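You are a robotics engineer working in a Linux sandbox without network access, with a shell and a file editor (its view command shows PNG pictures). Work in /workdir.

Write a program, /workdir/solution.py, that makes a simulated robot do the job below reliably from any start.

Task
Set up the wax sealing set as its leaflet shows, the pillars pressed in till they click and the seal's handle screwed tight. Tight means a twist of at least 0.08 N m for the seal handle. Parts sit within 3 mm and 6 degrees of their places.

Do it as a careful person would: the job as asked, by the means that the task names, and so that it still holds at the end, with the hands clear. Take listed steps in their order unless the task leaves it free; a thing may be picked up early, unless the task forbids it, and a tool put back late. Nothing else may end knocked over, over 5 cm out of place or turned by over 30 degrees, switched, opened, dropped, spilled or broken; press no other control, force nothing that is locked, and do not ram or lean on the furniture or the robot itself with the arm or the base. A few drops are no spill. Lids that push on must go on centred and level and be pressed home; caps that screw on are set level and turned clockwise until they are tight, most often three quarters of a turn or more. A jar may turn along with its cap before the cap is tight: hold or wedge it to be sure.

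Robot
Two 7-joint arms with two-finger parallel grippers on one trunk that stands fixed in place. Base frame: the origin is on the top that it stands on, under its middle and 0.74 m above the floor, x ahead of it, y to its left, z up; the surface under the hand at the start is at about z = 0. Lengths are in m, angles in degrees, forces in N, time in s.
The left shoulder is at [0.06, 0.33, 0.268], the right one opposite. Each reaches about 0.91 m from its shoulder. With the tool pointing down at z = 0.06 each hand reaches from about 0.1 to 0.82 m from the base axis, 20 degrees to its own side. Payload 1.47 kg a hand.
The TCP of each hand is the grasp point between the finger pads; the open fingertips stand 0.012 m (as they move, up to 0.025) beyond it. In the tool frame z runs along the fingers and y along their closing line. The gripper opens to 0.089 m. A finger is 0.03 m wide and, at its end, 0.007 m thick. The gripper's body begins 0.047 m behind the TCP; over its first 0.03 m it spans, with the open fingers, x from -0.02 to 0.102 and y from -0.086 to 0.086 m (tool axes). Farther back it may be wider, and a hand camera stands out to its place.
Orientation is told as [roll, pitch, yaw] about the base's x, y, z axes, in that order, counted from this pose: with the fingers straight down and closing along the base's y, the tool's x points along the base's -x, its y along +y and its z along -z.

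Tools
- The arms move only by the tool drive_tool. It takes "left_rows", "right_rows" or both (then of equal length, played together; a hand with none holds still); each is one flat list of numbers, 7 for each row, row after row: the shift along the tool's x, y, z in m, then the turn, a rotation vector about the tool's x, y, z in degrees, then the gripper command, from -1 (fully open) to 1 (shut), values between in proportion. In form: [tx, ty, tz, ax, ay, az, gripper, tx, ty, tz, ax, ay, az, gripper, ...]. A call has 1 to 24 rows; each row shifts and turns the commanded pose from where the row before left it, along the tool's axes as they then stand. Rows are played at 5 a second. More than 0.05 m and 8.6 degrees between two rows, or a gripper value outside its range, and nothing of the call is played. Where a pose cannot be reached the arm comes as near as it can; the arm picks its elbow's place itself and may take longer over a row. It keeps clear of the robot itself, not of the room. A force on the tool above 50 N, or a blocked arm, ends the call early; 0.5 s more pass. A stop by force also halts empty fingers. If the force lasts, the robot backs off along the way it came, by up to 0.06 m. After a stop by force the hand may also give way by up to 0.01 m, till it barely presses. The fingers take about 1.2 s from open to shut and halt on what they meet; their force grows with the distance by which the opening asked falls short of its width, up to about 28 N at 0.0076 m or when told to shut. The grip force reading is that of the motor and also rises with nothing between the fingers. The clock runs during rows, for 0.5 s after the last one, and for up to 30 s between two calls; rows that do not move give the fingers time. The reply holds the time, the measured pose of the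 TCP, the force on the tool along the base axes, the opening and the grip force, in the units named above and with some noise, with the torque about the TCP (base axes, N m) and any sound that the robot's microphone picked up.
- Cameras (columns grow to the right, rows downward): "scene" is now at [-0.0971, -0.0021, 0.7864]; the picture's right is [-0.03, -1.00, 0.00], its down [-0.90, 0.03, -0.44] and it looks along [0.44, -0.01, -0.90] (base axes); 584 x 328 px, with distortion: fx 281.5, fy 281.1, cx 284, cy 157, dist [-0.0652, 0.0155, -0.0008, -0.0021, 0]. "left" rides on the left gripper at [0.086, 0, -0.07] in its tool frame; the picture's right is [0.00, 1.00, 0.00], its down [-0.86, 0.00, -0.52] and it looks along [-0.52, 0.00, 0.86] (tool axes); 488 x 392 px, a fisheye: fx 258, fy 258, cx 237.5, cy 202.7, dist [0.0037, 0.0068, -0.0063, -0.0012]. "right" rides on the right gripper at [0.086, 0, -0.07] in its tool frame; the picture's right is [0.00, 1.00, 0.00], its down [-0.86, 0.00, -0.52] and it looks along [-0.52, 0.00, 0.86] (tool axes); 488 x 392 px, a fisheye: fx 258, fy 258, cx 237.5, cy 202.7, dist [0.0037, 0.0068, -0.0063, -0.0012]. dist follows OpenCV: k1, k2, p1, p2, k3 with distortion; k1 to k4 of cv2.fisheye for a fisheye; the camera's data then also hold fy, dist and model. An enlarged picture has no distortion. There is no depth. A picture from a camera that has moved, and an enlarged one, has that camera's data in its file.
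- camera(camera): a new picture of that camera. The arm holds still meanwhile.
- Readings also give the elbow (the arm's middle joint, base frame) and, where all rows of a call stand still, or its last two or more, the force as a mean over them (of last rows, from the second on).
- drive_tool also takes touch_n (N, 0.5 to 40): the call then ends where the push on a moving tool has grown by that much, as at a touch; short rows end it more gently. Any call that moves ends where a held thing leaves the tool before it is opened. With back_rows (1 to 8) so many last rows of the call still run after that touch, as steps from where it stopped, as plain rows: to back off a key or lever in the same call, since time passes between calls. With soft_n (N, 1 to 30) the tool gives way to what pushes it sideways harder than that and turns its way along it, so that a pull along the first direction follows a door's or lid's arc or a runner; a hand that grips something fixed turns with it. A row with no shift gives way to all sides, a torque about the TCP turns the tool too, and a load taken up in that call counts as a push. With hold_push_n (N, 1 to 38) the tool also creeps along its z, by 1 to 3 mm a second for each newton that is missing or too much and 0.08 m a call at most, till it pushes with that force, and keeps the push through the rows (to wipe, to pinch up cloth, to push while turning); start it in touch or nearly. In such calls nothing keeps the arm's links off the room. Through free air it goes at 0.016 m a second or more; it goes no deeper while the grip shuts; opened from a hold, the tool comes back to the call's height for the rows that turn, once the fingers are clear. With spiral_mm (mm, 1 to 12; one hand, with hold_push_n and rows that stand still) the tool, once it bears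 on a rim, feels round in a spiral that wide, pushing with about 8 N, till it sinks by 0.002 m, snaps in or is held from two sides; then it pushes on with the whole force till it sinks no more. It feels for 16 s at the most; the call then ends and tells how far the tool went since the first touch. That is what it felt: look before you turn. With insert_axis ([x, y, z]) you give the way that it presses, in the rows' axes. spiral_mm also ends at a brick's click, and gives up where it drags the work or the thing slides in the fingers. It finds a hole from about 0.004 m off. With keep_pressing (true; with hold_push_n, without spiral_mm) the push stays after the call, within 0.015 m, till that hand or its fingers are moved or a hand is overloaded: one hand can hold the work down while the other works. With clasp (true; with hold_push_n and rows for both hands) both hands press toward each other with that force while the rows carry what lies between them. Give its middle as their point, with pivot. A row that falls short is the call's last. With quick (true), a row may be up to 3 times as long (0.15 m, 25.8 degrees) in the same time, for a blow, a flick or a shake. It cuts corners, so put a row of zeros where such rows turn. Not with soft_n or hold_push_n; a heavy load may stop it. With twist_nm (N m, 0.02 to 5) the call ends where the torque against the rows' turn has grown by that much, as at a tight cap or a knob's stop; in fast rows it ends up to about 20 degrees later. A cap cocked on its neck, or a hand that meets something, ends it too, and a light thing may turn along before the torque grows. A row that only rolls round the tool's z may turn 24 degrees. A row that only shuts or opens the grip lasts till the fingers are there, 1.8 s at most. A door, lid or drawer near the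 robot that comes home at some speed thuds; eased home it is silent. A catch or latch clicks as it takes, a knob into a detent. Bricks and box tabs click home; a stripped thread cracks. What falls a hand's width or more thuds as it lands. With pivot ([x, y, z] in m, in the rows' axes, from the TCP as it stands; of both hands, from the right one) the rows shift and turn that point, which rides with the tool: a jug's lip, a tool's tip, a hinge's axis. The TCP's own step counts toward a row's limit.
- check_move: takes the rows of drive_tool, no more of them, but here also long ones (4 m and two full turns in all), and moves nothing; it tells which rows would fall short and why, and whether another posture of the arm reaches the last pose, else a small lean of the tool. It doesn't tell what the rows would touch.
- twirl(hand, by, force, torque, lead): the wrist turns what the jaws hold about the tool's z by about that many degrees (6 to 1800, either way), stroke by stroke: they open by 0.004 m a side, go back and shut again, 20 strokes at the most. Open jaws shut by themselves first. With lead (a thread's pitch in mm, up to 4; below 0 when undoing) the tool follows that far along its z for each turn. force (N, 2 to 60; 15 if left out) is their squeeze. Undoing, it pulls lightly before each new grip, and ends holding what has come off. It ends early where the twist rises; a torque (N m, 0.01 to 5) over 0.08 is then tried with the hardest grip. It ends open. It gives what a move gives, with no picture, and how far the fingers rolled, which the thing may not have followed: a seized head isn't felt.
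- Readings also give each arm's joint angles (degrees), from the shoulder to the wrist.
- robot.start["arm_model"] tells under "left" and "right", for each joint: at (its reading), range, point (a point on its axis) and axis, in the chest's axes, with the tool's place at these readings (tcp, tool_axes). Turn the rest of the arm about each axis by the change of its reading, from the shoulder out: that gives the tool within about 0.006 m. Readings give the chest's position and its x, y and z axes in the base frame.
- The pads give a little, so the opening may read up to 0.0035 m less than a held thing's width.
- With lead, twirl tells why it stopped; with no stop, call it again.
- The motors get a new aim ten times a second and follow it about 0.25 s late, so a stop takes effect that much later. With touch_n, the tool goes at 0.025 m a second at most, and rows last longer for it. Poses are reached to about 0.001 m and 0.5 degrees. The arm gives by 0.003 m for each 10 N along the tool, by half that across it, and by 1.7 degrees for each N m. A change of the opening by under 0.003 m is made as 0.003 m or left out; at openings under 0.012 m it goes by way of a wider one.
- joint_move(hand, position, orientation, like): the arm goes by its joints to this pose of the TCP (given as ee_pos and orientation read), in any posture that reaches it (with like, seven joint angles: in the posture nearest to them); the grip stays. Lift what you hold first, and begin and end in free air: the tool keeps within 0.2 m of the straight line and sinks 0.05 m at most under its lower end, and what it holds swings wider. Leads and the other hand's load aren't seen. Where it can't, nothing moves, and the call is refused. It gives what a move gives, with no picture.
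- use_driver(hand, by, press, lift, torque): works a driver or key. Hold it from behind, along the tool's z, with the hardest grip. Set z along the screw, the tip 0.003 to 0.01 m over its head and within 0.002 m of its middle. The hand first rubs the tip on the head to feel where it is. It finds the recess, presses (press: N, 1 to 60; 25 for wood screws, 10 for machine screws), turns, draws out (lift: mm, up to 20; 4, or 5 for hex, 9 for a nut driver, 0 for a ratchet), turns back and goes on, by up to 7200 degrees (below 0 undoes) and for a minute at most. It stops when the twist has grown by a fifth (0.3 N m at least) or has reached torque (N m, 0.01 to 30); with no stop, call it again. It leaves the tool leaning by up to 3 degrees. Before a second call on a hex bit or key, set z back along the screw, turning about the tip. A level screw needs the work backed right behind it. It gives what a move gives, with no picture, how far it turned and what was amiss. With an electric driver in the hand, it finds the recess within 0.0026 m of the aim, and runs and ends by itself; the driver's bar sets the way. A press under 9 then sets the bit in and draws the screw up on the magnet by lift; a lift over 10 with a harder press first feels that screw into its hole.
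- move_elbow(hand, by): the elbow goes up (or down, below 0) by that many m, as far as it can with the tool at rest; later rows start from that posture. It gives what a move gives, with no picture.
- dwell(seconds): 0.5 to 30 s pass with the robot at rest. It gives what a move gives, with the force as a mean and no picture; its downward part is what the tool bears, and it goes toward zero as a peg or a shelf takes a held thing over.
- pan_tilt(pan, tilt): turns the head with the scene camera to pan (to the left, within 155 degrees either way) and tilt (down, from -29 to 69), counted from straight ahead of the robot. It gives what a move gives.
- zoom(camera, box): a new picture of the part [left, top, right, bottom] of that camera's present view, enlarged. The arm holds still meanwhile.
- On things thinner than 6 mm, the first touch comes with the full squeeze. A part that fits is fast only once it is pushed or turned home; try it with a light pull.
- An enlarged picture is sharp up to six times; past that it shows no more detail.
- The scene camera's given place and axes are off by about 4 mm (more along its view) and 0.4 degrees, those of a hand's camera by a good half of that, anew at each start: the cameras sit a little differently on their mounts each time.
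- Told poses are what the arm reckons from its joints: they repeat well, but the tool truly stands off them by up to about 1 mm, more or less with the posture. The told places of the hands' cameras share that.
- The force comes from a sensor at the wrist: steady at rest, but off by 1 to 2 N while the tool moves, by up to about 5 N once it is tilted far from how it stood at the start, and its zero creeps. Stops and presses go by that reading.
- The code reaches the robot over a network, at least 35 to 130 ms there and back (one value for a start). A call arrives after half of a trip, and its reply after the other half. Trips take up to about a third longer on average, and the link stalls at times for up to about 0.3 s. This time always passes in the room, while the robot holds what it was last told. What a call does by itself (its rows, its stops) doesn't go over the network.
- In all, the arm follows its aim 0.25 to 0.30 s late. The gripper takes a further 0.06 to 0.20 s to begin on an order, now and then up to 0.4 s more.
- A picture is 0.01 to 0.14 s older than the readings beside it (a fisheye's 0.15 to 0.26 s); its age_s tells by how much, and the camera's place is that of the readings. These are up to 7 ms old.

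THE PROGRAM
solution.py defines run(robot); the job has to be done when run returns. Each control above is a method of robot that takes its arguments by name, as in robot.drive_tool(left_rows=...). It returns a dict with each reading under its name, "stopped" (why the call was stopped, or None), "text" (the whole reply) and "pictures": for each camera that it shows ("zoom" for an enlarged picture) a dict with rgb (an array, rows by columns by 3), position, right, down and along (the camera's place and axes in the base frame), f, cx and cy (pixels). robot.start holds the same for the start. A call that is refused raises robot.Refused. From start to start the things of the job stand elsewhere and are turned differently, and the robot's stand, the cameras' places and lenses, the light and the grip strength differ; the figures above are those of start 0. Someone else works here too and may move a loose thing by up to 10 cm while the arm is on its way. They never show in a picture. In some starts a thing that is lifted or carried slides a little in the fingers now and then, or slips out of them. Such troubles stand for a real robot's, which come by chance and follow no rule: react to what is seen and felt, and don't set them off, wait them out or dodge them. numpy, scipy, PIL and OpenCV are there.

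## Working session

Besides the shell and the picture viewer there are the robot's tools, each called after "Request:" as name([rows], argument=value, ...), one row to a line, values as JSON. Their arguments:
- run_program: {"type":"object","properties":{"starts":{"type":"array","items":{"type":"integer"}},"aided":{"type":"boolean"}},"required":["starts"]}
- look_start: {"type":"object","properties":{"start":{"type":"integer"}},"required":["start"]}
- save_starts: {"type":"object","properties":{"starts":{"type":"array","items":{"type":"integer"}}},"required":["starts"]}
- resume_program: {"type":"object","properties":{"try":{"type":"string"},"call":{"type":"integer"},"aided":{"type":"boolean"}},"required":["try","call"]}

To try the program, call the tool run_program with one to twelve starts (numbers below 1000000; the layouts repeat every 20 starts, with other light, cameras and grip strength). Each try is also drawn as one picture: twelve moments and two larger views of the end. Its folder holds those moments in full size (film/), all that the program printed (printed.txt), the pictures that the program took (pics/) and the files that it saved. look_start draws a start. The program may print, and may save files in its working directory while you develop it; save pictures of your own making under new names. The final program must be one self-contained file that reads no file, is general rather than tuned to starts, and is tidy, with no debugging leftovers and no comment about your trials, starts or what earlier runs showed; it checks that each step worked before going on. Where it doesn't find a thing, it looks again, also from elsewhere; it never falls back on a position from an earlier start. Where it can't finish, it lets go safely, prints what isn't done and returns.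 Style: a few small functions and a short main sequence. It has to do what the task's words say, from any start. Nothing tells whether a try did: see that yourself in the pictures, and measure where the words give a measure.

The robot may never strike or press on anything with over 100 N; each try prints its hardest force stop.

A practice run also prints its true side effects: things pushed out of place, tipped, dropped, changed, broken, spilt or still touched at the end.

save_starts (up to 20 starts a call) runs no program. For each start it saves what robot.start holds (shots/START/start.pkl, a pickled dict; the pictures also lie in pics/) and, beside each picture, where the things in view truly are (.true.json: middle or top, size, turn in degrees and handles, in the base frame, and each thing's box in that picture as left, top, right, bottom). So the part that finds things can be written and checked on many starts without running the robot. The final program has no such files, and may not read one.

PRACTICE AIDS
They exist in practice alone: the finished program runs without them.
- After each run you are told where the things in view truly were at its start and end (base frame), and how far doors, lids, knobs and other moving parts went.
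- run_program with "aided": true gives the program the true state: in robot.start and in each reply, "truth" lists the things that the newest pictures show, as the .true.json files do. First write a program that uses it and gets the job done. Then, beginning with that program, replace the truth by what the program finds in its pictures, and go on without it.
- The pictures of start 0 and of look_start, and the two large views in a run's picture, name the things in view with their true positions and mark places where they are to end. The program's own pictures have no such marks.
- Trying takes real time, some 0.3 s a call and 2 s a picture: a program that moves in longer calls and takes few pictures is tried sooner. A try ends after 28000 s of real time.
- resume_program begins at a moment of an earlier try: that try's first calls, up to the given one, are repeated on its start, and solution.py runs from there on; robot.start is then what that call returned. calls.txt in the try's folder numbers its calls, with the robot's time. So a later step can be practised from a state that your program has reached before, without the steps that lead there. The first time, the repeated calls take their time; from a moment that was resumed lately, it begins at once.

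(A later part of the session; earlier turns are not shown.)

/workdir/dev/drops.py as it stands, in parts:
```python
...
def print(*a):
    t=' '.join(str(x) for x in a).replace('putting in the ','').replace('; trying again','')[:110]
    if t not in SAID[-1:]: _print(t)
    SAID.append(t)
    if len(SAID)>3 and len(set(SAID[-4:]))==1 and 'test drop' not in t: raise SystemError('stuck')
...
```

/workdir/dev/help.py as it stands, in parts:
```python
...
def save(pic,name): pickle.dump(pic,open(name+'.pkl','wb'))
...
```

Request:
run_program(starts=[58,59,60,61,62,63,64,65,66,67])

```text
start 58: the program ran to its end; ended at 1322 s after 635 calls; force stops 0; side effects: none; picture: runs/053_start58/film.png
truly, at the start (base frame, m): slate foot middle [0.292, 0.034, 0.018], turned -178.0 degrees; tea light middle [0.341, 0.31, 0.014], turned -112.0 degrees; stove plate middle [0.263, 0.231, 0.02], turned -93.0 degrees; melting spoon middle [0.364, -0.138, 0.015], turned -31.0 degrees; seal die middle [0.393, -0.253, 0.02], turned -107.0 degrees; brass pillar middle [0.365, 0.261, 0.046], turned -93.0 degrees; brass pillar middle [0.363, 0.216, 0.046], turned -93.0 degrees; brass pillar middle [0.36, 0.172, 0.046], turned -93.0 degrees; brass pillar middle [0.357, 0.127, 0.046], turned -93.0 degrees; seal handle middle [0.238, -0.106, 0.019], turned -24.0 degrees; sealing leaflet middle [0.56, 0.05, 0.133], turned -93.0 degrees; sealing project board middle [0.29, -0.005, 0.012], turned -93.0 degrees; painting cloth middle [0.311, 0.507, 0.02], its own corners [[0.293, 0.504, 0.001], [0.252, 0.426, 0.007], [0.356, 0.477, 0.001], [0.405, 0.613, 0.018]], 29% lying open
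truly, at the end (base frame, m): slate foot middle [0.292, 0.034, 0.018], turned -178.0 degrees; tea light middle [0.326, 0.035, 0.031], turned -15.0 degrees; stove plate middle [0.326, 0.035, 0.08], turned -178.0 degrees; melting spoon middle [0.365, 0.035, 0.083], turned 1.0 degrees; seal die middle [0.234, 0.033, 0.036], turned 2.0 degrees; brass pillar middle [0.294, 0.053, 0.052], turned -93.0 degrees; brass pillar middle [0.359, 0.017, 0.052], turned -85.0 degrees; brass pillar middle [0.358, 0.055, 0.052], turned 147.0 degrees; brass pillar middle [0.295, 0.015, 0.052], turned 93.0 degrees; seal handle middle [0.234, 0.033, 0.071], turned 67.0 degrees; painting cloth middle [0.311, 0.507, 0.02], its own corners [[0.293, 0.504, 0.001], [0.252, 0.426, 0.007], [0.356, 0.477, 0.001], [0.405, 0.613, 0.018]], 29% lying open
putting in the handle: joint_move was refused: it found no way there; nothing moved; trying again
The set stands as its leaflet shows.

start 59: the program ran to its end; ended at 1300 s after 597 calls; force stops 0; side effects: none; picture: runs/053_start59/film.png
truly, at the start (base frame, m): slate foot middle [0.328, -0.06, 0.018], turned 162.0 degrees; tea light middle [0.326, 0.25, 0.008], turned 88.0 degrees; stove plate middle [0.246, 0.152, 0.02], turned -89.0 degrees; melting spoon middle [0.326, -0.263, 0.024], turned 105.0 degrees; seal die middle [0.183, -0.195, 0.02], turned 110.0 degrees; brass pillar middle [0.345, 0.19, 0.046], turned -89.0 degrees; brass pillar middle [0.346, 0.145, 0.046], turned -89.0 degrees; brass pillar middle [0.347, 0.1, 0.046], turned -89.0 degrees; brass pillar middle [0.347, 0.055, 0.046], turned -89.0 degrees; seal handle middle [0.399, -0.31, 0.019], turned 96.0 degrees; sealing leaflet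 middle [0.56, -0.029, 0.133], turned -92.0 degrees; sealing project board middle [0.29, -0.081, 0.012], turned -89.0 degrees; painting cloth middle [0.311, 0.407, 0.02], its own corners [[0.293, 0.404, 0.001], [0.252, 0.326, 0.007], [0.356, 0.377, 0.001], [0.405, 0.513, 0.018]], 29% lying open
truly, at the end (base frame, m): slate foot middle [0.328, -0.061, 0.018], turned 161.0 degrees; tea light middle [0.361, -0.072, 0.031], turned 177.0 degrees; stove plate middle [0.361, -0.072, 0.08], turned 161.0 degrees; melting spoon middle [0.398, -0.085, 0.083], turned -19.0 degrees; seal die middle [0.274, -0.042, 0.036], turned -108.0 degrees; brass pillar middle [0.336, -0.043, 0.052], turned 0.0 degrees; brass pillar middle [0.385, -0.1, 0.052], turned -93.0 degrees; brass pillar middle [0.324, -0.079, 0.052], turned 93.0 degrees; brass pillar middle [0.397, -0.064, 0.052], turned 98.0 degrees; seal handle middle [0.274, -0.042, 0.071], turned -90.0 degrees; painting cloth middle [0.311, 0.407, 0.02], its own corners [[0.293, 0.404, 0.001], [0.252, 0.326, 0.007], [0.356, 0.377, 0.001], [0.405, 0.513, 0.018]], 29% lying open; address label middle [0.287, 0.632, 0.075], turned -90.0 degrees
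The set stands as its leaflet shows.

start 60: the program ran to its end; ended at 1109 s after 563 calls; force stops 0; side effects: none; picture: runs/053_start60/film.png
truly, at the start (base frame, m): slate foot middle [0.27, 0.006, 0.018], turned -92.0 degrees; tea light middle [0.174, -0.065, 0.016], turned 78.0 degrees; stove plate middle [0.257, 0.241, 0.02], turned -92.0 degrees; melting spoon middle [0.394, -0.028, 0.015], turned 100.0 degrees; seal die middle [0.198, -0.214, 0.02], turned -129.0 degrees; brass pillar middle [0.358, 0.274, 0.046], turned -92.0 degrees; brass pillar middle [0.356, 0.229, 0.046], turned -92.0 degrees; brass pillar middle [0.355, 0.184, 0.046], turned -92.0 degrees; brass pillar middle [0.354, 0.139, 0.046], turned -92.0 degrees; seal handle middle [0.212, -0.288, 0.019], turned 165.0 degrees; sealing leaflet middle [0.558, 0.049, 0.133], turned -89.0 degrees; sealing project board middle [0.29, 0.006, 0.012], turned -92.0 degrees; painting cloth middle [0.311, 0.507, 0.02], its own corners [[0.293, 0.504, 0.001], [0.252, 0.426, 0.007], [0.356, 0.477, 0.001], [0.406, 0.613, 0.018]], 29% lying open
truly, at the end (base frame, m): slate foot middle [0.27, 0.006, 0.018], turned -92.0 degrees; tea light middle [0.271, 0.04, 0.031], turned 173.0 degrees; stove plate middle [0.271, 0.04, 0.08], turned -92.0 degrees; melting spoon middle [0.272, 0.078, 0.083], turned 89.0 degrees; seal die middle [0.269, -0.052, 0.036], turned 90.0 degrees; brass pillar middle [0.289, 0.008, 0.052], turned -95.0 degrees; brass pillar middle [0.251, 0.009, 0.052], turned -91.0 degrees; brass pillar middle [0.253, 0.073, 0.052], turned 178.0 degrees; brass pillar middle [0.291, 0.072, 0.052], turned 1.0 degrees; seal handle middle [0.269, -0.052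, 0.071], turned 1.0 degrees; painting cloth middle [0.311, 0.507, 0.02], its own corners [[0.293, 0.504, 0.001], [0.252, 0.426, 0.007], [0.356, 0.477, 0.001], [0.406, 0.613, 0.018]], 29% lying open
The set stands as its leaflet shows.

start 61: the program ran to its end; ended at 1793 s after 821 calls; force stops 1, the hardest at 50 N; side effects: none; picture: runs/053_start61/film.png
truly, at the start (base frame, m): slate foot middle [0.312, -0.04, 0.018], turned 83.0 degrees; tea light middle [0.207, -0.002, 0.016], turned -116.0 degrees; stove plate middle [0.205, 0.187, 0.02], turned -89.0 degrees; melting spoon middle [0.312, -0.245, 0.023], turned -89.0 degrees; seal die middle [0.165, -0.288, 0.02], turned -121.0 degrees; brass pillar middle [0.305, 0.224, 0.046], turned -89.0 degrees; brass pillar middle [0.306, 0.179, 0.046], turned -89.0 degrees; brass pillar middle [0.306, 0.134, 0.046], turned -89.0 degrees; brass pillar middle [0.307, 0.089, 0.046], turned -89.0 degrees; seal handle middle [0.271, -0.364, 0.015], turned -32.0 degrees; sealing leaflet middle [0.513, 0.016, 0.133], turned -88.0 degrees; painting cloth middle [0.261, 0.457, 0.02], its own corners [[0.243, 0.454, 0.001], [0.202, 0.376, 0.007], [0.306, 0.427, 0.001], [0.355, 0.563, 0.018]], 29% lying open; sealing project board middle [0.249, -0.047, 0.012], turned -89.0 degrees
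truly, at the end (base frame, m): slate foot middle [0.312, -0.04, 0.018], turned 83.0 degrees; tea light middle [0.308, -0.073, 0.031], turned -31.0 degrees; stove plate middle [0.308, -0.073, 0.08], turned -97.0 degrees; melting spoon middle [0.303, -0.113, 0.083], turned -97.0 degrees; seal die middle [0.319, 0.018, 0.036], turned 83.0 degrees; brass pillar middle [0.285, -0.103, 0.052], turned -93.0 degrees; brass pillar middle [0.322, -0.108, 0.052], turned -88.0 degrees; brass pillar middle [0.331, -0.044, 0.052], turned -103.0 degrees; brass pillar middle [0.293, -0.039, 0.052], turned -99.0 degrees; seal handle middle [0.319, 0.018, 0.071], turned 62.0 degrees; painting cloth middle [0.261, 0.457, 0.02], its own corners [[0.243, 0.454, 0.001], [0.202, 0.376, 0.007], [0.306, 0.427, 0.001], [0.355, 0.563, 0.018]], 29% lying open
putting in the handle: the right hand was stopped: stopped in row 5 (right hand): the held thing left the tool; the commanded pose is now the measured one; trying again
putting in the handle: the fingers missed the handle; trying again
putting in the handle: the fingers missed the handle; trying again
putting in the handle: the fingers missed the handle; trying again
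putting in the handle: the fingers missed the handle; trying again
The set stands as its leaflet shows.

start 62: the program ran to its end; ended at 1360 s after 663 calls; force stops 0; side effects: none; picture: runs/053_start62/film.png
truly, at the start (base frame, m): slate foot middle [0.303, 0.017, 0.018], turned 141.0 degrees; tea light middle [0.162, -0.035, 0.013], turned -47.0 degrees; stove plate middle [0.254, 0.26, 0.02], turned -90.0 degrees; melting spoon middle [0.338, -0.187, 0.015], turned -46.0 degrees; seal die middle [0.312, -0.301, 0.015], turned -153.0 degrees; brass pillar middle [0.354, 0.296, 0.046], turned -90.0 degrees; brass pillar middle [0.354, 0.251, 0.046], turned -90.0 degrees; brass pillar middle [0.354, 0.206, 0.046], turned -90.0 degrees; brass pillar middle [0.354, 0.161, 0.046], turned -90.0 degrees; seal handle middle [0.219, -0.201, 0.019], turned -29.0 degrees; sealing leaflet middle [0.534, 0.008, 0.133], turned -92.0 degrees; painting cloth middle [0.311, 0.507, 0.02], its own corners [[0.293, 0.504, 0.001], [0.252, 0.426, 0.007], [0.356, 0.477, 0.001], [0.406, 0.613, 0.018]], 29% lying open; sealing project board middle [0.294, 0.026, 0.012], turned -90.0 degrees
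truly, at the end (base frame, m): slate foot middle [0.303, 0.017, 0.018], turned 141.0 degrees; tea light middle [0.329, -0.005, 0.031], turned 57.0 degrees; stove plate middle [0.329, -0.004, 0.08], turned 141.0 degrees; melting spoon middle [0.359, -0.031, 0.083], turned -40.0 degrees; seal die middle [0.258, 0.054, 0.036], turned 141.0 degrees; brass pillar middle [0.293, 0.001, 0.052], turned -88.0 degrees; brass pillar middle [0.317, 0.03, 0.052], turned -72.0 degrees; brass pillar middle [0.342, -0.04, 0.052], turned -90.0 degrees; brass pillar middle [0.366, -0.01, 0.052], turned -90.0 degrees; seal handle middle [0.258, 0.054, 0.071], turned -64.0 degrees; painting cloth middle [0.311, 0.507, 0.02], its own corners [[0.293, 0.504, 0.001], [0.252, 0.426, 0.007], [0.356, 0.477, 0.001], [0.406, 0.613, 0.018]], 29% lying open
putting in the handle: the right hand was stopped: stopped in row 6 (right hand): the held thing left the tool; the commanded pose is now the measured one; trying again
The set stands as its leaflet shows.

start 63: the program ran to its end; ended at 1401 s after 685 calls; force stops 0; side effects: none; picture: runs/053_start63/film.png
truly, at the start (base frame, m): slate foot middle [0.271, -0.022, 0.018], turned -92.0 degrees; tea light middle [0.274, 0.302, 0.012], turned -178.0 degrees; stove plate middle [0.204, 0.21, 0.02], turned -90.0 degrees; melting spoon middle [0.336, -0.219, 0.015], turned 72.0 degrees; seal die middle [0.133, -0.134, 0.02], turned -143.0 degrees; brass pillar middle [0.304, 0.246, 0.046], turned -90.0 degrees; brass pillar middle [0.304, 0.201, 0.046], turned -90.0 degrees; brass pillar middle [0.304, 0.156, 0.046], turned -90.0 degrees; brass pillar middle [0.304, 0.111, 0.046], turned -90.0 degrees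; seal handle middle [0.202, -0.16, 0.019], turned 124.0 degrees; sealing leaflet middle [0.503, -0.109, 0.133], turned -87.0 degrees; sealing project board middle [0.244, -0.024, 0.012], turned -90.0 degrees; painting cloth middle [0.261, 0.457, 0.02], its own corners [[0.243, 0.454, 0.001], [0.202, 0.376, 0.007], [0.306, 0.427, 0.001], [0.356, 0.563, 0.018]], 29% lying open
truly, at the end (base frame, m): slate foot middle [0.271, -0.022, 0.018], turned -92.0 degrees; tea light middle [0.273, 0.013, 0.031], turned 110.0 degrees; stove plate middle [0.272, 0.012, 0.08], turned -92.0 degrees; melting spoon middle [0.274, 0.051, 0.083], turned 88.0 degrees; seal die middle [0.27, -0.08, 0.036], turned 0.0 degrees; brass pillar middle [0.252, -0.019, 0.052], turned -97.0 degrees; brass pillar middle [0.254, 0.045, 0.052], turned 90.0 degrees; brass pillar middle [0.292, 0.043, 0.052], turned -100.0 degrees; brass pillar middle [0.29, -0.021, 0.052], turned 82.0 degrees; seal handle middle [0.27, -0.08, 0.071], turned 59.0 degrees; painting cloth middle [0.261, 0.457, 0.02], its own corners [[0.243, 0.454, 0.001], [0.202, 0.376, 0.007], [0.306, 0.427, 0.001], [0.356, 0.563, 0.018]], 29% lying open; sealing leaflet middle [0.503, -0.109, 0.133], turned -87.0 degrees
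The set stands as its leaflet shows.

start 64: the program ran to its end; ended at 1268 s after 608 calls; force stops 0; side effects: none; picture: runs/053_start64/film.png
truly, at the start (base frame, m): slate foot middle [0.288, 0.031, 0.018], turned -77.0 degrees; tea light middle [0.398, 0.253, 0.016], turned -165.0 degrees; stove plate middle [0.254, 0.26, 0.02], turned -90.0 degrees; melting spoon middle [0.392, -0.172, 0.015], turned 95.0 degrees; seal die middle [0.219, -0.227, 0.02], turned 114.0 degrees; brass pillar middle [0.354, 0.296, 0.046], turned -90.0 degrees; brass pillar middle [0.354, 0.251, 0.046], turned -90.0 degrees; brass pillar middle [0.354, 0.206, 0.046], turned -90.0 degrees; brass pillar middle [0.354, 0.161, 0.046], turned -90.0 degrees; seal handle middle [0.166, -0.06, 0.015], turned -120.0 degrees; sealing leaflet middle [0.539, -0.058, 0.133], turned -93.0 degrees; sealing project board middle [0.294, 0.026, 0.012], turned -90.0 degrees; painting cloth middle [0.311, 0.507, 0.02], its own corners [[0.293, 0.504, 0.001], [0.252, 0.426, 0.007], [0.356, 0.477, 0.001], [0.405, 0.613, 0.018]], 29% lying open
truly, at the end (base frame, m): slate foot middle [0.288, 0.031, 0.018], turned -77.0 degrees; tea light middle [0.28, 0.064, 0.031], turned 169.0 degrees; stove plate middle [0.28, 0.065, 0.08], turned 104.0 degrees; melting spoon middle [0.272, 0.104, 0.083], turned 103.0 degrees; seal die middle [0.301, -0.025, 0.036], turned 14.0 degrees; brass pillar middle [0.306, 0.037, 0.052], turned -100.0 degrees; brass pillar middle [0.269, 0.029, 0.052], turned -90.0 degrees; brass pillar middle [0.291, 0.1, 0.052], turned -9.0 degrees; brass pillar middle [0.254, 0.091, 0.052], turned -90.0 degrees; seal handle middle [0.301,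 -0.025, 0.071], turned 5.0 degrees; painting cloth middle [0.311, 0.507, 0.02], its own corners [[0.293, 0.504, 0.001], [0.252, 0.426, 0.007], [0.356, 0.477, 0.001], [0.405, 0.613, 0.018]], 29% lying open
The set stands as its leaflet shows.

start 65: the program ran to its end; ended at 1246 s after 598 calls; force stops 0; side effects: none; picture: runs/053_start65/film.png
truly, at the start (base frame, m): slate foot middle [0.288, 0.094, 0.018], turned -9.0 degrees; tea light middle [0.234, 0.197, 0.016], turned -85.0 degrees; stove plate middle [0.254, 0.31, 0.02], turned -90.0 degrees; melting spoon middle [0.374, -0.134, 0.015], turned 170.0 degrees; seal die middle [0.204, -0.096, 0.02], turned -9.0 degrees; brass pillar middle [0.354, 0.346, 0.046], turned -90.0 degrees; brass pillar middle [0.354, 0.301, 0.046], turned -90.0 degrees; brass pillar middle [0.354, 0.256, 0.046], turned -90.0 degrees; brass pillar middle [0.354, 0.211, 0.046], turned -90.0 degrees; seal handle middle [0.18, -0.041, 0.019], turned -89.0 degrees; sealing leaflet middle [0.548, 0.063, 0.133], turned -90.0 degrees; painting cloth middle [0.311, 0.557, 0.02], its own corners [[0.293, 0.554, 0.001], [0.252, 0.476, 0.007], [0.356, 0.527, 0.001], [0.405, 0.663, 0.018]], 29% lying open; sealing project board middle [0.294, 0.076, 0.012], turned -90.0 degrees; address label middle [0.287, 0.782, 0.075], turned -90.0 degrees; label feeder middle [0.325, 0.782, 0.038], turned -90.0 degrees
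truly, at the end (base frame, m): slate foot middle [0.288, 0.094, 0.018], turned -9.0 degrees; tea light middle [0.254, 0.1, 0.031], turned -163.0 degrees; stove plate middle [0.254, 0.1, 0.08], turned 171.0 degrees; melting spoon middle [0.214, 0.104, 0.083], turned 173.0 degrees; seal die middle [0.345, 0.085, 0.036], turned 82.0 degrees; brass pillar middle [0.289, 0.113, 0.052], turned -78.0 degrees; brass pillar middle [0.226, 0.123, 0.052], turned -174.0 degrees; brass pillar middle [0.283, 0.076, 0.052], turned -169.0 degrees; brass pillar middle [0.22, 0.086, 0.052], turned -80.0 degrees; seal handle middle [0.345, 0.085, 0.071], turned 31.0 degrees; painting cloth middle [0.311, 0.557, 0.02], its own corners [[0.293, 0.554, 0.001], [0.252, 0.476, 0.007], [0.356, 0.527, 0.001], [0.405, 0.663, 0.018]], 29% lying open
putting in the handle: the left hand was stopped: stopped in row 22 (left hand): the held thing left the tool; the commanded pose is now the measured one; trying again
The set stands as its leaflet shows.

start 66: the program ran to its end; ended at 1348 s after 666 calls; force stops 0; side effects: none; picture: runs/053_start66/film.png
truly, at the start (base frame, m): slate foot middle [0.272, -0.008, 0.018], turned 90.0 degrees; tea light middle [0.244, 0.158, 0.016], turned -90.0 degrees; stove plate middle [0.243, 0.252, 0.02], turned -90.0 degrees; melting spoon middle [0.352, -0.182, 0.026], turned -161.0 degrees; seal die middle [0.33, -0.287, 0.02], turned 57.0 degrees; brass pillar middle [0.343, 0.289, 0.046], turned -90.0 degrees; brass pillar middle [0.343, 0.244, 0.046], turned -90.0 degrees; brass pillar middle [0.343, 0.199, 0.046], turned -90.0 degrees; brass pillar middle [0.344, 0.154, 0.046], turned -90.0 degrees; seal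 handle middle [0.2, -0.207, 0.019], turned 177.0 degrees; sealing leaflet middle [0.548, -0.042, 0.133], turned -94.0 degrees; sealing project board middle [0.284, 0.018, 0.012], turned -90.0 degrees; painting cloth middle [0.311, 0.507, 0.02], its own corners [[0.293, 0.504, 0.001], [0.252, 0.426, 0.007], [0.356, 0.477, 0.001], [0.406, 0.613, 0.018]], 29% lying open
truly, at the end (base frame, m): slate foot middle [0.272, -0.008, 0.018], turned 90.0 degrees; tea light middle [0.272, -0.041, 0.031], turned 180.0 degrees; stove plate middle [0.273, -0.042, 0.08], turned 90.0 degrees; melting spoon middle [0.273, -0.082, 0.083], turned -89.0 degrees; seal die middle [0.272, 0.05, 0.036], turned -178.0 degrees; brass pillar middle [0.253, -0.01, 0.052], turned -96.0 degrees; brass pillar middle [0.291, -0.01, 0.052], turned -74.0 degrees; brass pillar middle [0.254, -0.074, 0.052], turned -87.0 degrees; brass pillar middle [0.292, -0.074, 0.052], turned 83.0 degrees; seal handle middle [0.272, 0.05, 0.071], turned -60.0 degrees; painting cloth middle [0.311, 0.507, 0.02], its own corners [[0.293, 0.504, 0.001], [0.252, 0.426, 0.007], [0.356, 0.477, 0.001], [0.406, 0.613, 0.018]], 29% lying open
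The set stands as its leaflet shows.

start 67: the program ran to its end; ended at 1239 s after 616 calls; force stops 0; side effects: none; picture: runs/053_start67/film.png
truly, at the start (base frame, m): slate foot middle [0.359, -0.031, 0.018], turned 76.0 degrees; tea light middle [0.35, 0.285, 0.014], turned -93.0 degrees; stove plate middle [0.25, 0.201, 0.02], turned -89.0 degrees; melting spoon middle [0.359, -0.231, 0.023], turned -89.0 degrees; seal die middle [0.205, -0.322, 0.02], turned -153.0 degrees; brass pillar middle [0.349, 0.239, 0.046], turned -89.0 degrees; brass pillar middle [0.35, 0.194, 0.046], turned -89.0 degrees; brass pillar middle [0.351, 0.149, 0.046], turned -89.0 degrees; brass pillar middle [0.352, 0.104, 0.046], turned -89.0 degrees; seal handle middle [0.317, -0.345, 0.017], turned -47.0 degrees; sealing leaflet middle [0.537, 0.021, 0.133], turned -91.0 degrees; sealing project board middle [0.295, -0.032, 0.012], turned -89.0 degrees; painting cloth middle [0.311, 0.457, 0.02], its own corners [[0.293, 0.454, 0.001], [0.252, 0.376, 0.007], [0.356, 0.427, 0.001], [0.405, 0.563, 0.018]], 29% lying open
truly, at the end (base frame, m): slate foot middle [0.359, -0.031, 0.018], turned 76.0 degrees; tea light middle [0.351, -0.064, 0.031], turned 173.0 degrees; stove plate middle [0.351, -0.064, 0.08], turned -104.0 degrees; melting spoon middle [0.34, -0.102, 0.083], turned -104.0 degrees; seal die middle [0.372, 0.026, 0.036], turned 166.0 degrees; brass pillar middle [0.377, -0.037, 0.052], turned -86.0 degrees; brass pillar middle [0.361, -0.099, 0.052], turned -86.0 degrees; brass pillar middle [0.324, -0.09, 0.052], turned -179.0 degrees; brass pillar middle [0.34, -0.028, 0.052], turned -4.0 degrees; seal handle middle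 [0.372, 0.026, 0.071], turned -31.0 degrees; painting cloth middle [0.311, 0.457, 0.02], its own corners [[0.293, 0.454, 0.001], [0.252, 0.376, 0.007], [0.356, 0.427, 0.001], [0.405, 0.563, 0.018]], 29% lying open
putting in the die: the right hand was stopped: stopped in row 5 (right hand): the held thing left the tool; the commanded pose is now the measured one; trying again
The set stands as its leaflet shows.
```

View /workdir/runs/053_start61/film.png

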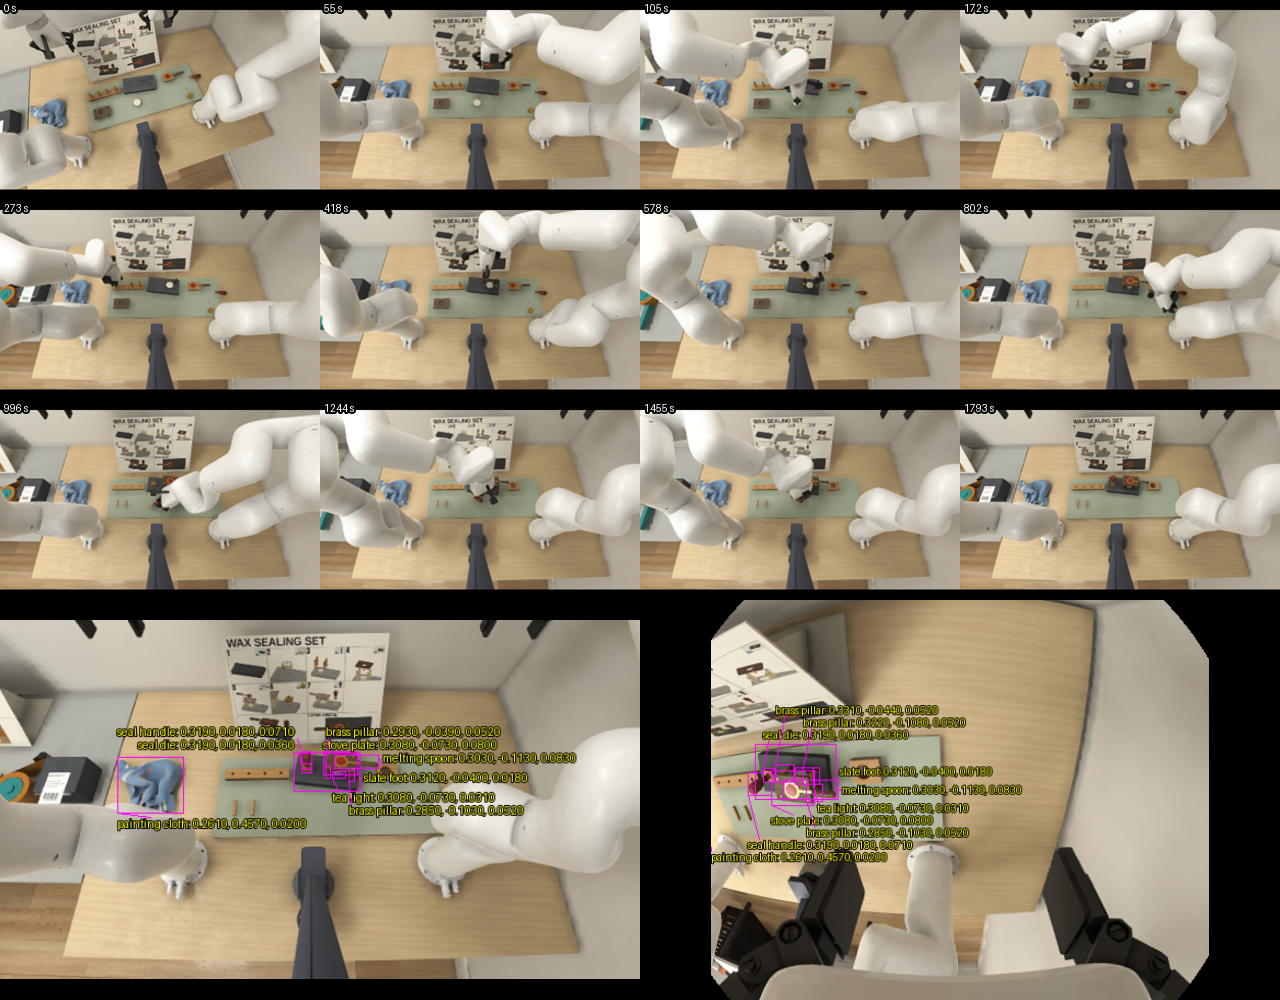

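```bash
cd /workdir && ls runs/053_start61 runs/053_start61/film && cat runs/053_start61/printed.txt | cut -c1-300 && sed -n 470,821p runs/053_start61/calls.txt | awk '{printf "%s | ", $0} NR%6==0{print ""}' | cut -c1-260
```

```text
runs/053_start61:
calls.txt
film
film.png
pics
printed.txt
solution.py

runs/053_start61/film:
00_0s.png
01_55s.png
02_105s.png
03_172s.png
04_273s.png
05_418s.png
06_578s.png
07_802s.png
08_996s.png
09_1244s.png
10_1455s.png
11_1793s.png
putting in the handle: the right hand was stopped: stopped in row 5 (right hand): the held thing left the tool; the commanded pose is now the measured one; trying again
putting in the handle: the fingers missed the handle; trying again
putting in the handle: the fingers missed the handle; trying again
putting in the handle: the fingers missed the handle; trying again
putting in the handle: the fingers missed the handle; trying again
The set stands as its leaflet shows.
470 840.0 s drive_tool | 471 841.5 s drive_tool | 472 843.1 s drive_tool | 473 845.1 s drive_tool | 474 850.2 s drive_tool | 475 852.4 s drive_tool | 
476 853.6 s drive_tool | 477 853.8 s zoom | 478 854.1 s zoom | 479 854.4 s zoom | 480 854.7 s zoom | 481 856.9 s drive_tool | 
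482 858.1 s drive_tool | 483 860.9 s drive_tool | 484 861.0 s zoom | 485 861.3 s zoom | 486 861.6 s zoom | 487 861.9 s zoom | 
488 863.7 s drive_tool | 489 865.6 s drive_tool | 490 867.1 s drive_tool | 491 868.7 s drive_tool | 492 868.8 s zoom | 493 872.5 s drive_tool | 
494 872.6 s zoom | 495 878.8 s drive_tool | 496 879.9 s joint_move | 497 881.2 s drive_tool | 498 882.3 s joint_move | 499 884.7 s drive_tool | 
500 884.8 s zoom | 501 887.0 s drive_tool | 502 888.3 s drive_tool | 503 888.4 s zoom | 504 895.9 s drive_tool | 505 897.2 s drive_tool | 
506 897.3 s zoom | 507 901.0 s drive_tool | 508 901.1 s zoom | 509 911.6 s drive_tool | 510 914.1 s drive_tool | 511 915.2 s joint_move | 
512 917.2 s drive_tool | 513 919.3 s drive_tool | 514 919.4 s zoom | 515 921.2 s drive_tool | 516 922.5 s drive_tool | 517 926.3 s drive_tool | 
518 927.7 s drive_tool | 519 929.4 s drive_tool | 520 931.3 s drive_tool | 521 933.0 s drive_tool | 522 934.2 s joint_move | 523 936.1 s drive_tool | 
524 937.8 s joint_move | 525 939.2 s drive_tool | 526 941.5 s drive_tool | 527 945.2 s drive_tool | 528 946.4 s drive_tool | 529 948.3 s drive_tool | 
530 949.6 s drive_tool | 531 951.2 s drive_tool | 532 953.1 s drive_tool | 533 953.2 s zoom | 534 956.9 s drive_tool | 535 957.0 s zoom | 
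536 964.2 s drive_tool | 537 964.3 s zoom | 538 968.0 s drive_tool | 539 968.1 s zoom | 540 973.5 s drive_tool | 541 977.7 s drive_tool | 
542 979.1 s joint_move | 543 980.8 s drive_tool | 544 982.1 s joint_move | 545 984.4 s drive_tool | 546 985.5 s joint_move | 547 986.7 s drive_tool | 
548 989.1 s drive_tool | 549 989.2 s zoom | 550 991.1 s drive_tool | 551 994.8 s drive_tool | 552 996.2 s drive_tool | 553 997.9 s drive_tool | 
554 999.5 s drive_tool | 555 1003.8 s drive_tool | 556 1005.9 s drive_tool | 557 1009.0 s drive_tool | 558 1010.4 s joint_move | 559 1012.1 s drive_tool | 
560 1013.4 s drive_tool | 561 1013.5 s zoom | 562 1016.1 s drive_tool | 563 1017.6 s joint_move | 564 1018.9 s drive_tool | 565 1019.0 s zoom | 
566 1028.1 s drive_tool | 567 1029.6 s joint_move | 568 1030.8 s drive_tool | 569 1030.9 s zoom | 570 1034.7 s drive_tool | 571 1034.8 s zoom | 
572 1043.7 s drive_tool | 573 1043.8 s zoom | 574 1047.6 s drive_tool | 575 1047.7 s zoom | 576 1063.7 s drive_tool | 577 1063.8 s zoom | 
578 1067.5 s drive_tool | 579 1067.6 s zoom | 580 1073.3 s drive_tool | 581 1077.1 s drive_tool | 582 1079.1 s drive_tool | 583 1079.2 s zoom | 
584 1081.2 s drive_tool | 585 1083.1 s drive_tool | 586 1084.9 s drive_tool | 587 1086.4 s drive_tool | 588 1089.1 s drive_tool | 589 1090.5 s joint_move | 
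590 1094.0 s drive_tool | 591 1095.7 s drive_tool | 592 1098.8 s drive_tool | 593 1100.3 s joint_move | 594 1102.0 s drive_tool | 595 1102.1 s zoom | 
596 1106.6 s drive_tool | 597 1106.7 s zoom | 598 1117.1 s drive_tool | 599 1117.2 s zoom | 600 1120.9 s drive_tool | 601 1121.0 s zoom | 
602 1129.5 s drive_tool | 603 1129.6 s zoom | 604 1133.3 s drive_tool | 605 1133.4 s zoom | 606 1142.9 s drive_tool | 607 1146.3 s drive_tool | 
608 1146.4 s zoom | 609 1150.9 s drive_tool | 610 1151.0 s zoom | 611 1159.6 s drive_tool | 612 1159.8 s zoom | 613 1164.3 s drive_tool | 
614 1164.4 s zoom | 615 1170.5 s drive_tool | 616 1176.1 s drive_tool | 617 1177.9 s drive_tool | 618 1179.8 s drive_tool | 619 1179.9 s zoom | 
620 1181.8 s drive_tool | 621 1183.9 s drive_tool | 622 1185.8 s drive_tool | 623 1187.2 s drive_tool | 624 1189.5 s drive_tool | 625 1190.9 s joint_move | 
626 1192.2 s drive_tool | 627 1193.3 s joint_move | 628 1195.7 s drive_tool | 629 1197.4 s drive_tool | 630 1200.7 s drive_tool | 631 1202.2 s joint_move | 
632 1203.6 s drive_tool | 633 1203.7 s zoom | 634 1208.2 s drive_tool | 635 1208.3 s zoom | 636 1218.3 s drive_tool | 637 1219.6 s drive_tool | 
638 1219.7 s zoom | 639 1223.4 s drive_tool | 640 1223.6 s zoom | 641 1232.2 s drive_tool | 642 1232.3 s zoom | 643 1236.1 s drive_tool | 
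644 1236.2 s zoom | 645 1242.5 s drive_tool | 646 1244.4 s drive_tool | 647 1246.0 s drive_tool | 648 1247.3 s drive_tool | 649 1248.5 s drive_tool | 
650 1249.8 s drive_tool | 651 1252.8 s drive_tool | 652 1254.3 s drive_tool | 653 1256.2 s drive_tool | 654 1257.7 s drive_tool | 655 1259.7 s drive_tool | 
656 1259.8 s zoom | 657 1263.5 s drive_tool | 658 1263.7 s zoom | 659 1274.2 s drive_tool | 660 1274.3 s zoom | 661 1280.1 s drive_tool | 
662 1283.0 s drive_tool | 663 1283.1 s zoom | 664 1301.2 s drive_tool | 665 1301.3 s zoom | 666 1307.1 s drive_tool | 667 1310.5 s drive_tool | 
668 1310.7 s zoom | 669 1317.0 s drive_tool | 670 1320.0 s drive_tool | 671 1321.8 s drive_tool | 672 1321.9 s zoom | 673 1323.8 s drive_tool | 
674 1326.2 s drive_tool | 675 1328.0 s drive_tool | 676 1329.5 s drive_tool | 677 1332.0 s drive_tool | 678 1333.5 s joint_move | 679 1336.2 s drive_tool | 
680 1337.8 s drive_tool | 681 1340.9 s drive_tool | 682 1342.6 s joint_move | 683 1344.3 s drive_tool | 684 1344.4 s zoom | 685 1349.2 s drive_tool | 
686 1349.2 s zoom | 687 1360.2 s drive_tool | 688 1360.3 s zoom | 689 1364.0 s drive_tool | 690 1364.1 s zoom | 691 1371.7 s drive_tool | 
692 1371.8 s zoom | 693 1375.5 s drive_tool | 694 1375.6 s zoom | 695 1382.0 s drive_tool | 696 1387.3 s drive_tool | 697 1389.3 s drive_tool | 
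698 1389.4 s zoom | 699 1391.1 s drive_tool | 700 1393.5 s drive_tool | 701 1395.3 s drive_tool | 702 1396.8 s drive_tool | 703 1399.9 s drive_tool | 
704 1401.0 s joint_move | 705 1404.1 s drive_tool | 706 1405.4 s drive_tool | 707 1407.0 s drive_tool | 708 1410.1 s drive_tool | 709 1411.8 s joint_move | 
710 1413.5 s drive_tool | 711 1413.6 s zoom | 712 1417.9 s drive_tool | 713 1418.0 s zoom | 714 1428.2 s drive_tool | 715 1429.5 s drive_tool | 
716 1430.7 s drive_tool | 717 1430.8 s zoom | 718 1434.5 s drive_tool | 719 1434.7 s zoom | 720 1442.4 s drive_tool | 721 1442.5 s zoom | 
722 1446.2 s drive_tool | 723 1446.3 s zoom | 724 1451.7 s drive_tool | 725 1453.5 s drive_tool | 726 1455.4 s drive_tool | 727 1456.6 s drive_tool | 
728 1457.9 s drive_tool | 729 1460.8 s drive_tool | 730 1464.0 s drive_tool | 731 1465.9 s drive_tool | 732 1467.4 s drive_tool | 733 1469.4 s drive_tool | 
734 1469.5 s zoom | 735 1473.2 s drive_tool | 736 1473.3 s zoom | 737 1485.1 s drive_tool | 738 1485.2 s zoom | 739 1490.9 s drive_tool | 
740 1494.4 s drive_tool | 741 1494.5 s zoom | 742 1509.8 s drive_tool | 743 1510.0 s zoom | 744 1515.8 s drive_tool | 745 1519.2 s drive_tool | 
746 1519.3 s zoom | 747 1525.7 s drive_tool | 748 1528.8 s drive_tool | 749 1530.8 s drive_tool | 750 1530.9 s zoom | 751 1532.7 s drive_tool | 
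752 1533.9 s drive_tool | 753 1537.8 s drive_tool | 754 1539.2 s drive_tool | 755 1540.8 s drive_tool | 756 1542.6 s drive_tool | 757 1545.8 s drive_tool | 
758 1547.5 s drive_tool | 759 1551.2 s drive_tool | 760 1552.6 s drive_tool | 761 1554.5 s drive_tool | 762 1557.4 s drive_tool | 763 1559.0 s drive_tool | 
764 1559.1 s zoom | 765 1562.8 s drive_tool | 766 1562.9 s zoom | 767 1570.5 s drive_tool | 768 1570.6 s zoom | 769 1574.3 s drive_tool | 
770 1574.4 s zoom | 771 1579.8 s drive_tool | 772 1581.6 s drive_tool | 773 1582.9 s drive_tool | 774 1583.0 s zoom | 775 1584.8 s drive_tool | 
776 1586.1 s drive_tool | 777 1589.9 s drive_tool | 778 1591.4 s drive_tool | 779 1593.1 s drive_tool | 780 1594.6 s drive_tool | 781 1597.6 s drive_tool | 
782 1599.1 s drive_tool | 783 1599.2 s zoom | 784 1599.5 s zoom | 785 1599.8 s zoom | 786 1600.2 s zoom | 787 1602.5 s drive_tool | 
788 1603.8 s drive_tool | 789 1606.6 s drive_tool | 790 1606.7 s zoom | 791 1607.1 s zoom | 792 1607.4 s zoom | 793 1607.6 s zoom | 
794 1661.7 s twirl | 795 1708.9 s twirl | 796 1721.3 s twirl | 797 1722.7 s drive_tool | 798 1724.5 s drive_tool | 799 1726.0 s drive_tool | 
800 1727.6 s drive_tool | 801 1727.7 s zoom | 802 1730.4 s drive_tool | 803 1731.9 s joint_move | 804 1733.8 s drive_tool | 805 1733.9 s zoom | 
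806 1744.4 s drive_tool | 807 1744.5 s zoom | 808 1749.0 s drive_tool | 809 1749.1 s zoom | 810 1759.1 s drive_tool | 811 1760.3 s drive_tool | 
812 1760.6 s zoom | 813 1764.8 s drive_tool | 814 1764.9 s zoom | 815 1776.8 s drive_tool | 816 1776.9 s zoom | 817 1780.7 s drive_tool | 
818 1781.9 s drive_tool | 819 1782.0 s zoom | 820 1791.8 s drive_tool | 821 1793.0 s drive_tool | 
```

```bash
cd /workdir && cp solution.py /tmp/final_053.py && cp -r src /tmp/src_053 && cat > /tmp/w2.py <<'E'
import glob
from PIL import Image, ImageDraw
run='053_start61'
calls=[l.split() for l in open(f'/workdir/runs/{run}/calls.txt')]
z=dict(zip([int(c[0]) for c in calls if c[-1]=='zoom'],sorted(glob.glob(f'/workdir/runs/{run}/pics/*_zoom.png'),key=lambda f:int(f.split('/')[-1].split('_')[0]))))
print(len(z))
ks=[549,577,579,583,612,619,644,666,672,698,744,750]
W=Image.new('RGB',(4*380,3*380))
for i,k in enumerate(ks):
    if k not in z: print('no',k); continue
    im=Image.open(z[k]).convert('RGB'); im.thumbnail((380,380)); ImageDraw.Draw(im).text((4,4),str(k),fill=(255,255,0)); W.paste(im,(380*(i%4),380*(i//4)))
W.save('/tmp/a.png')
E
python3 /tmp/w2.py
```

```text
222
no 666
no 744
```

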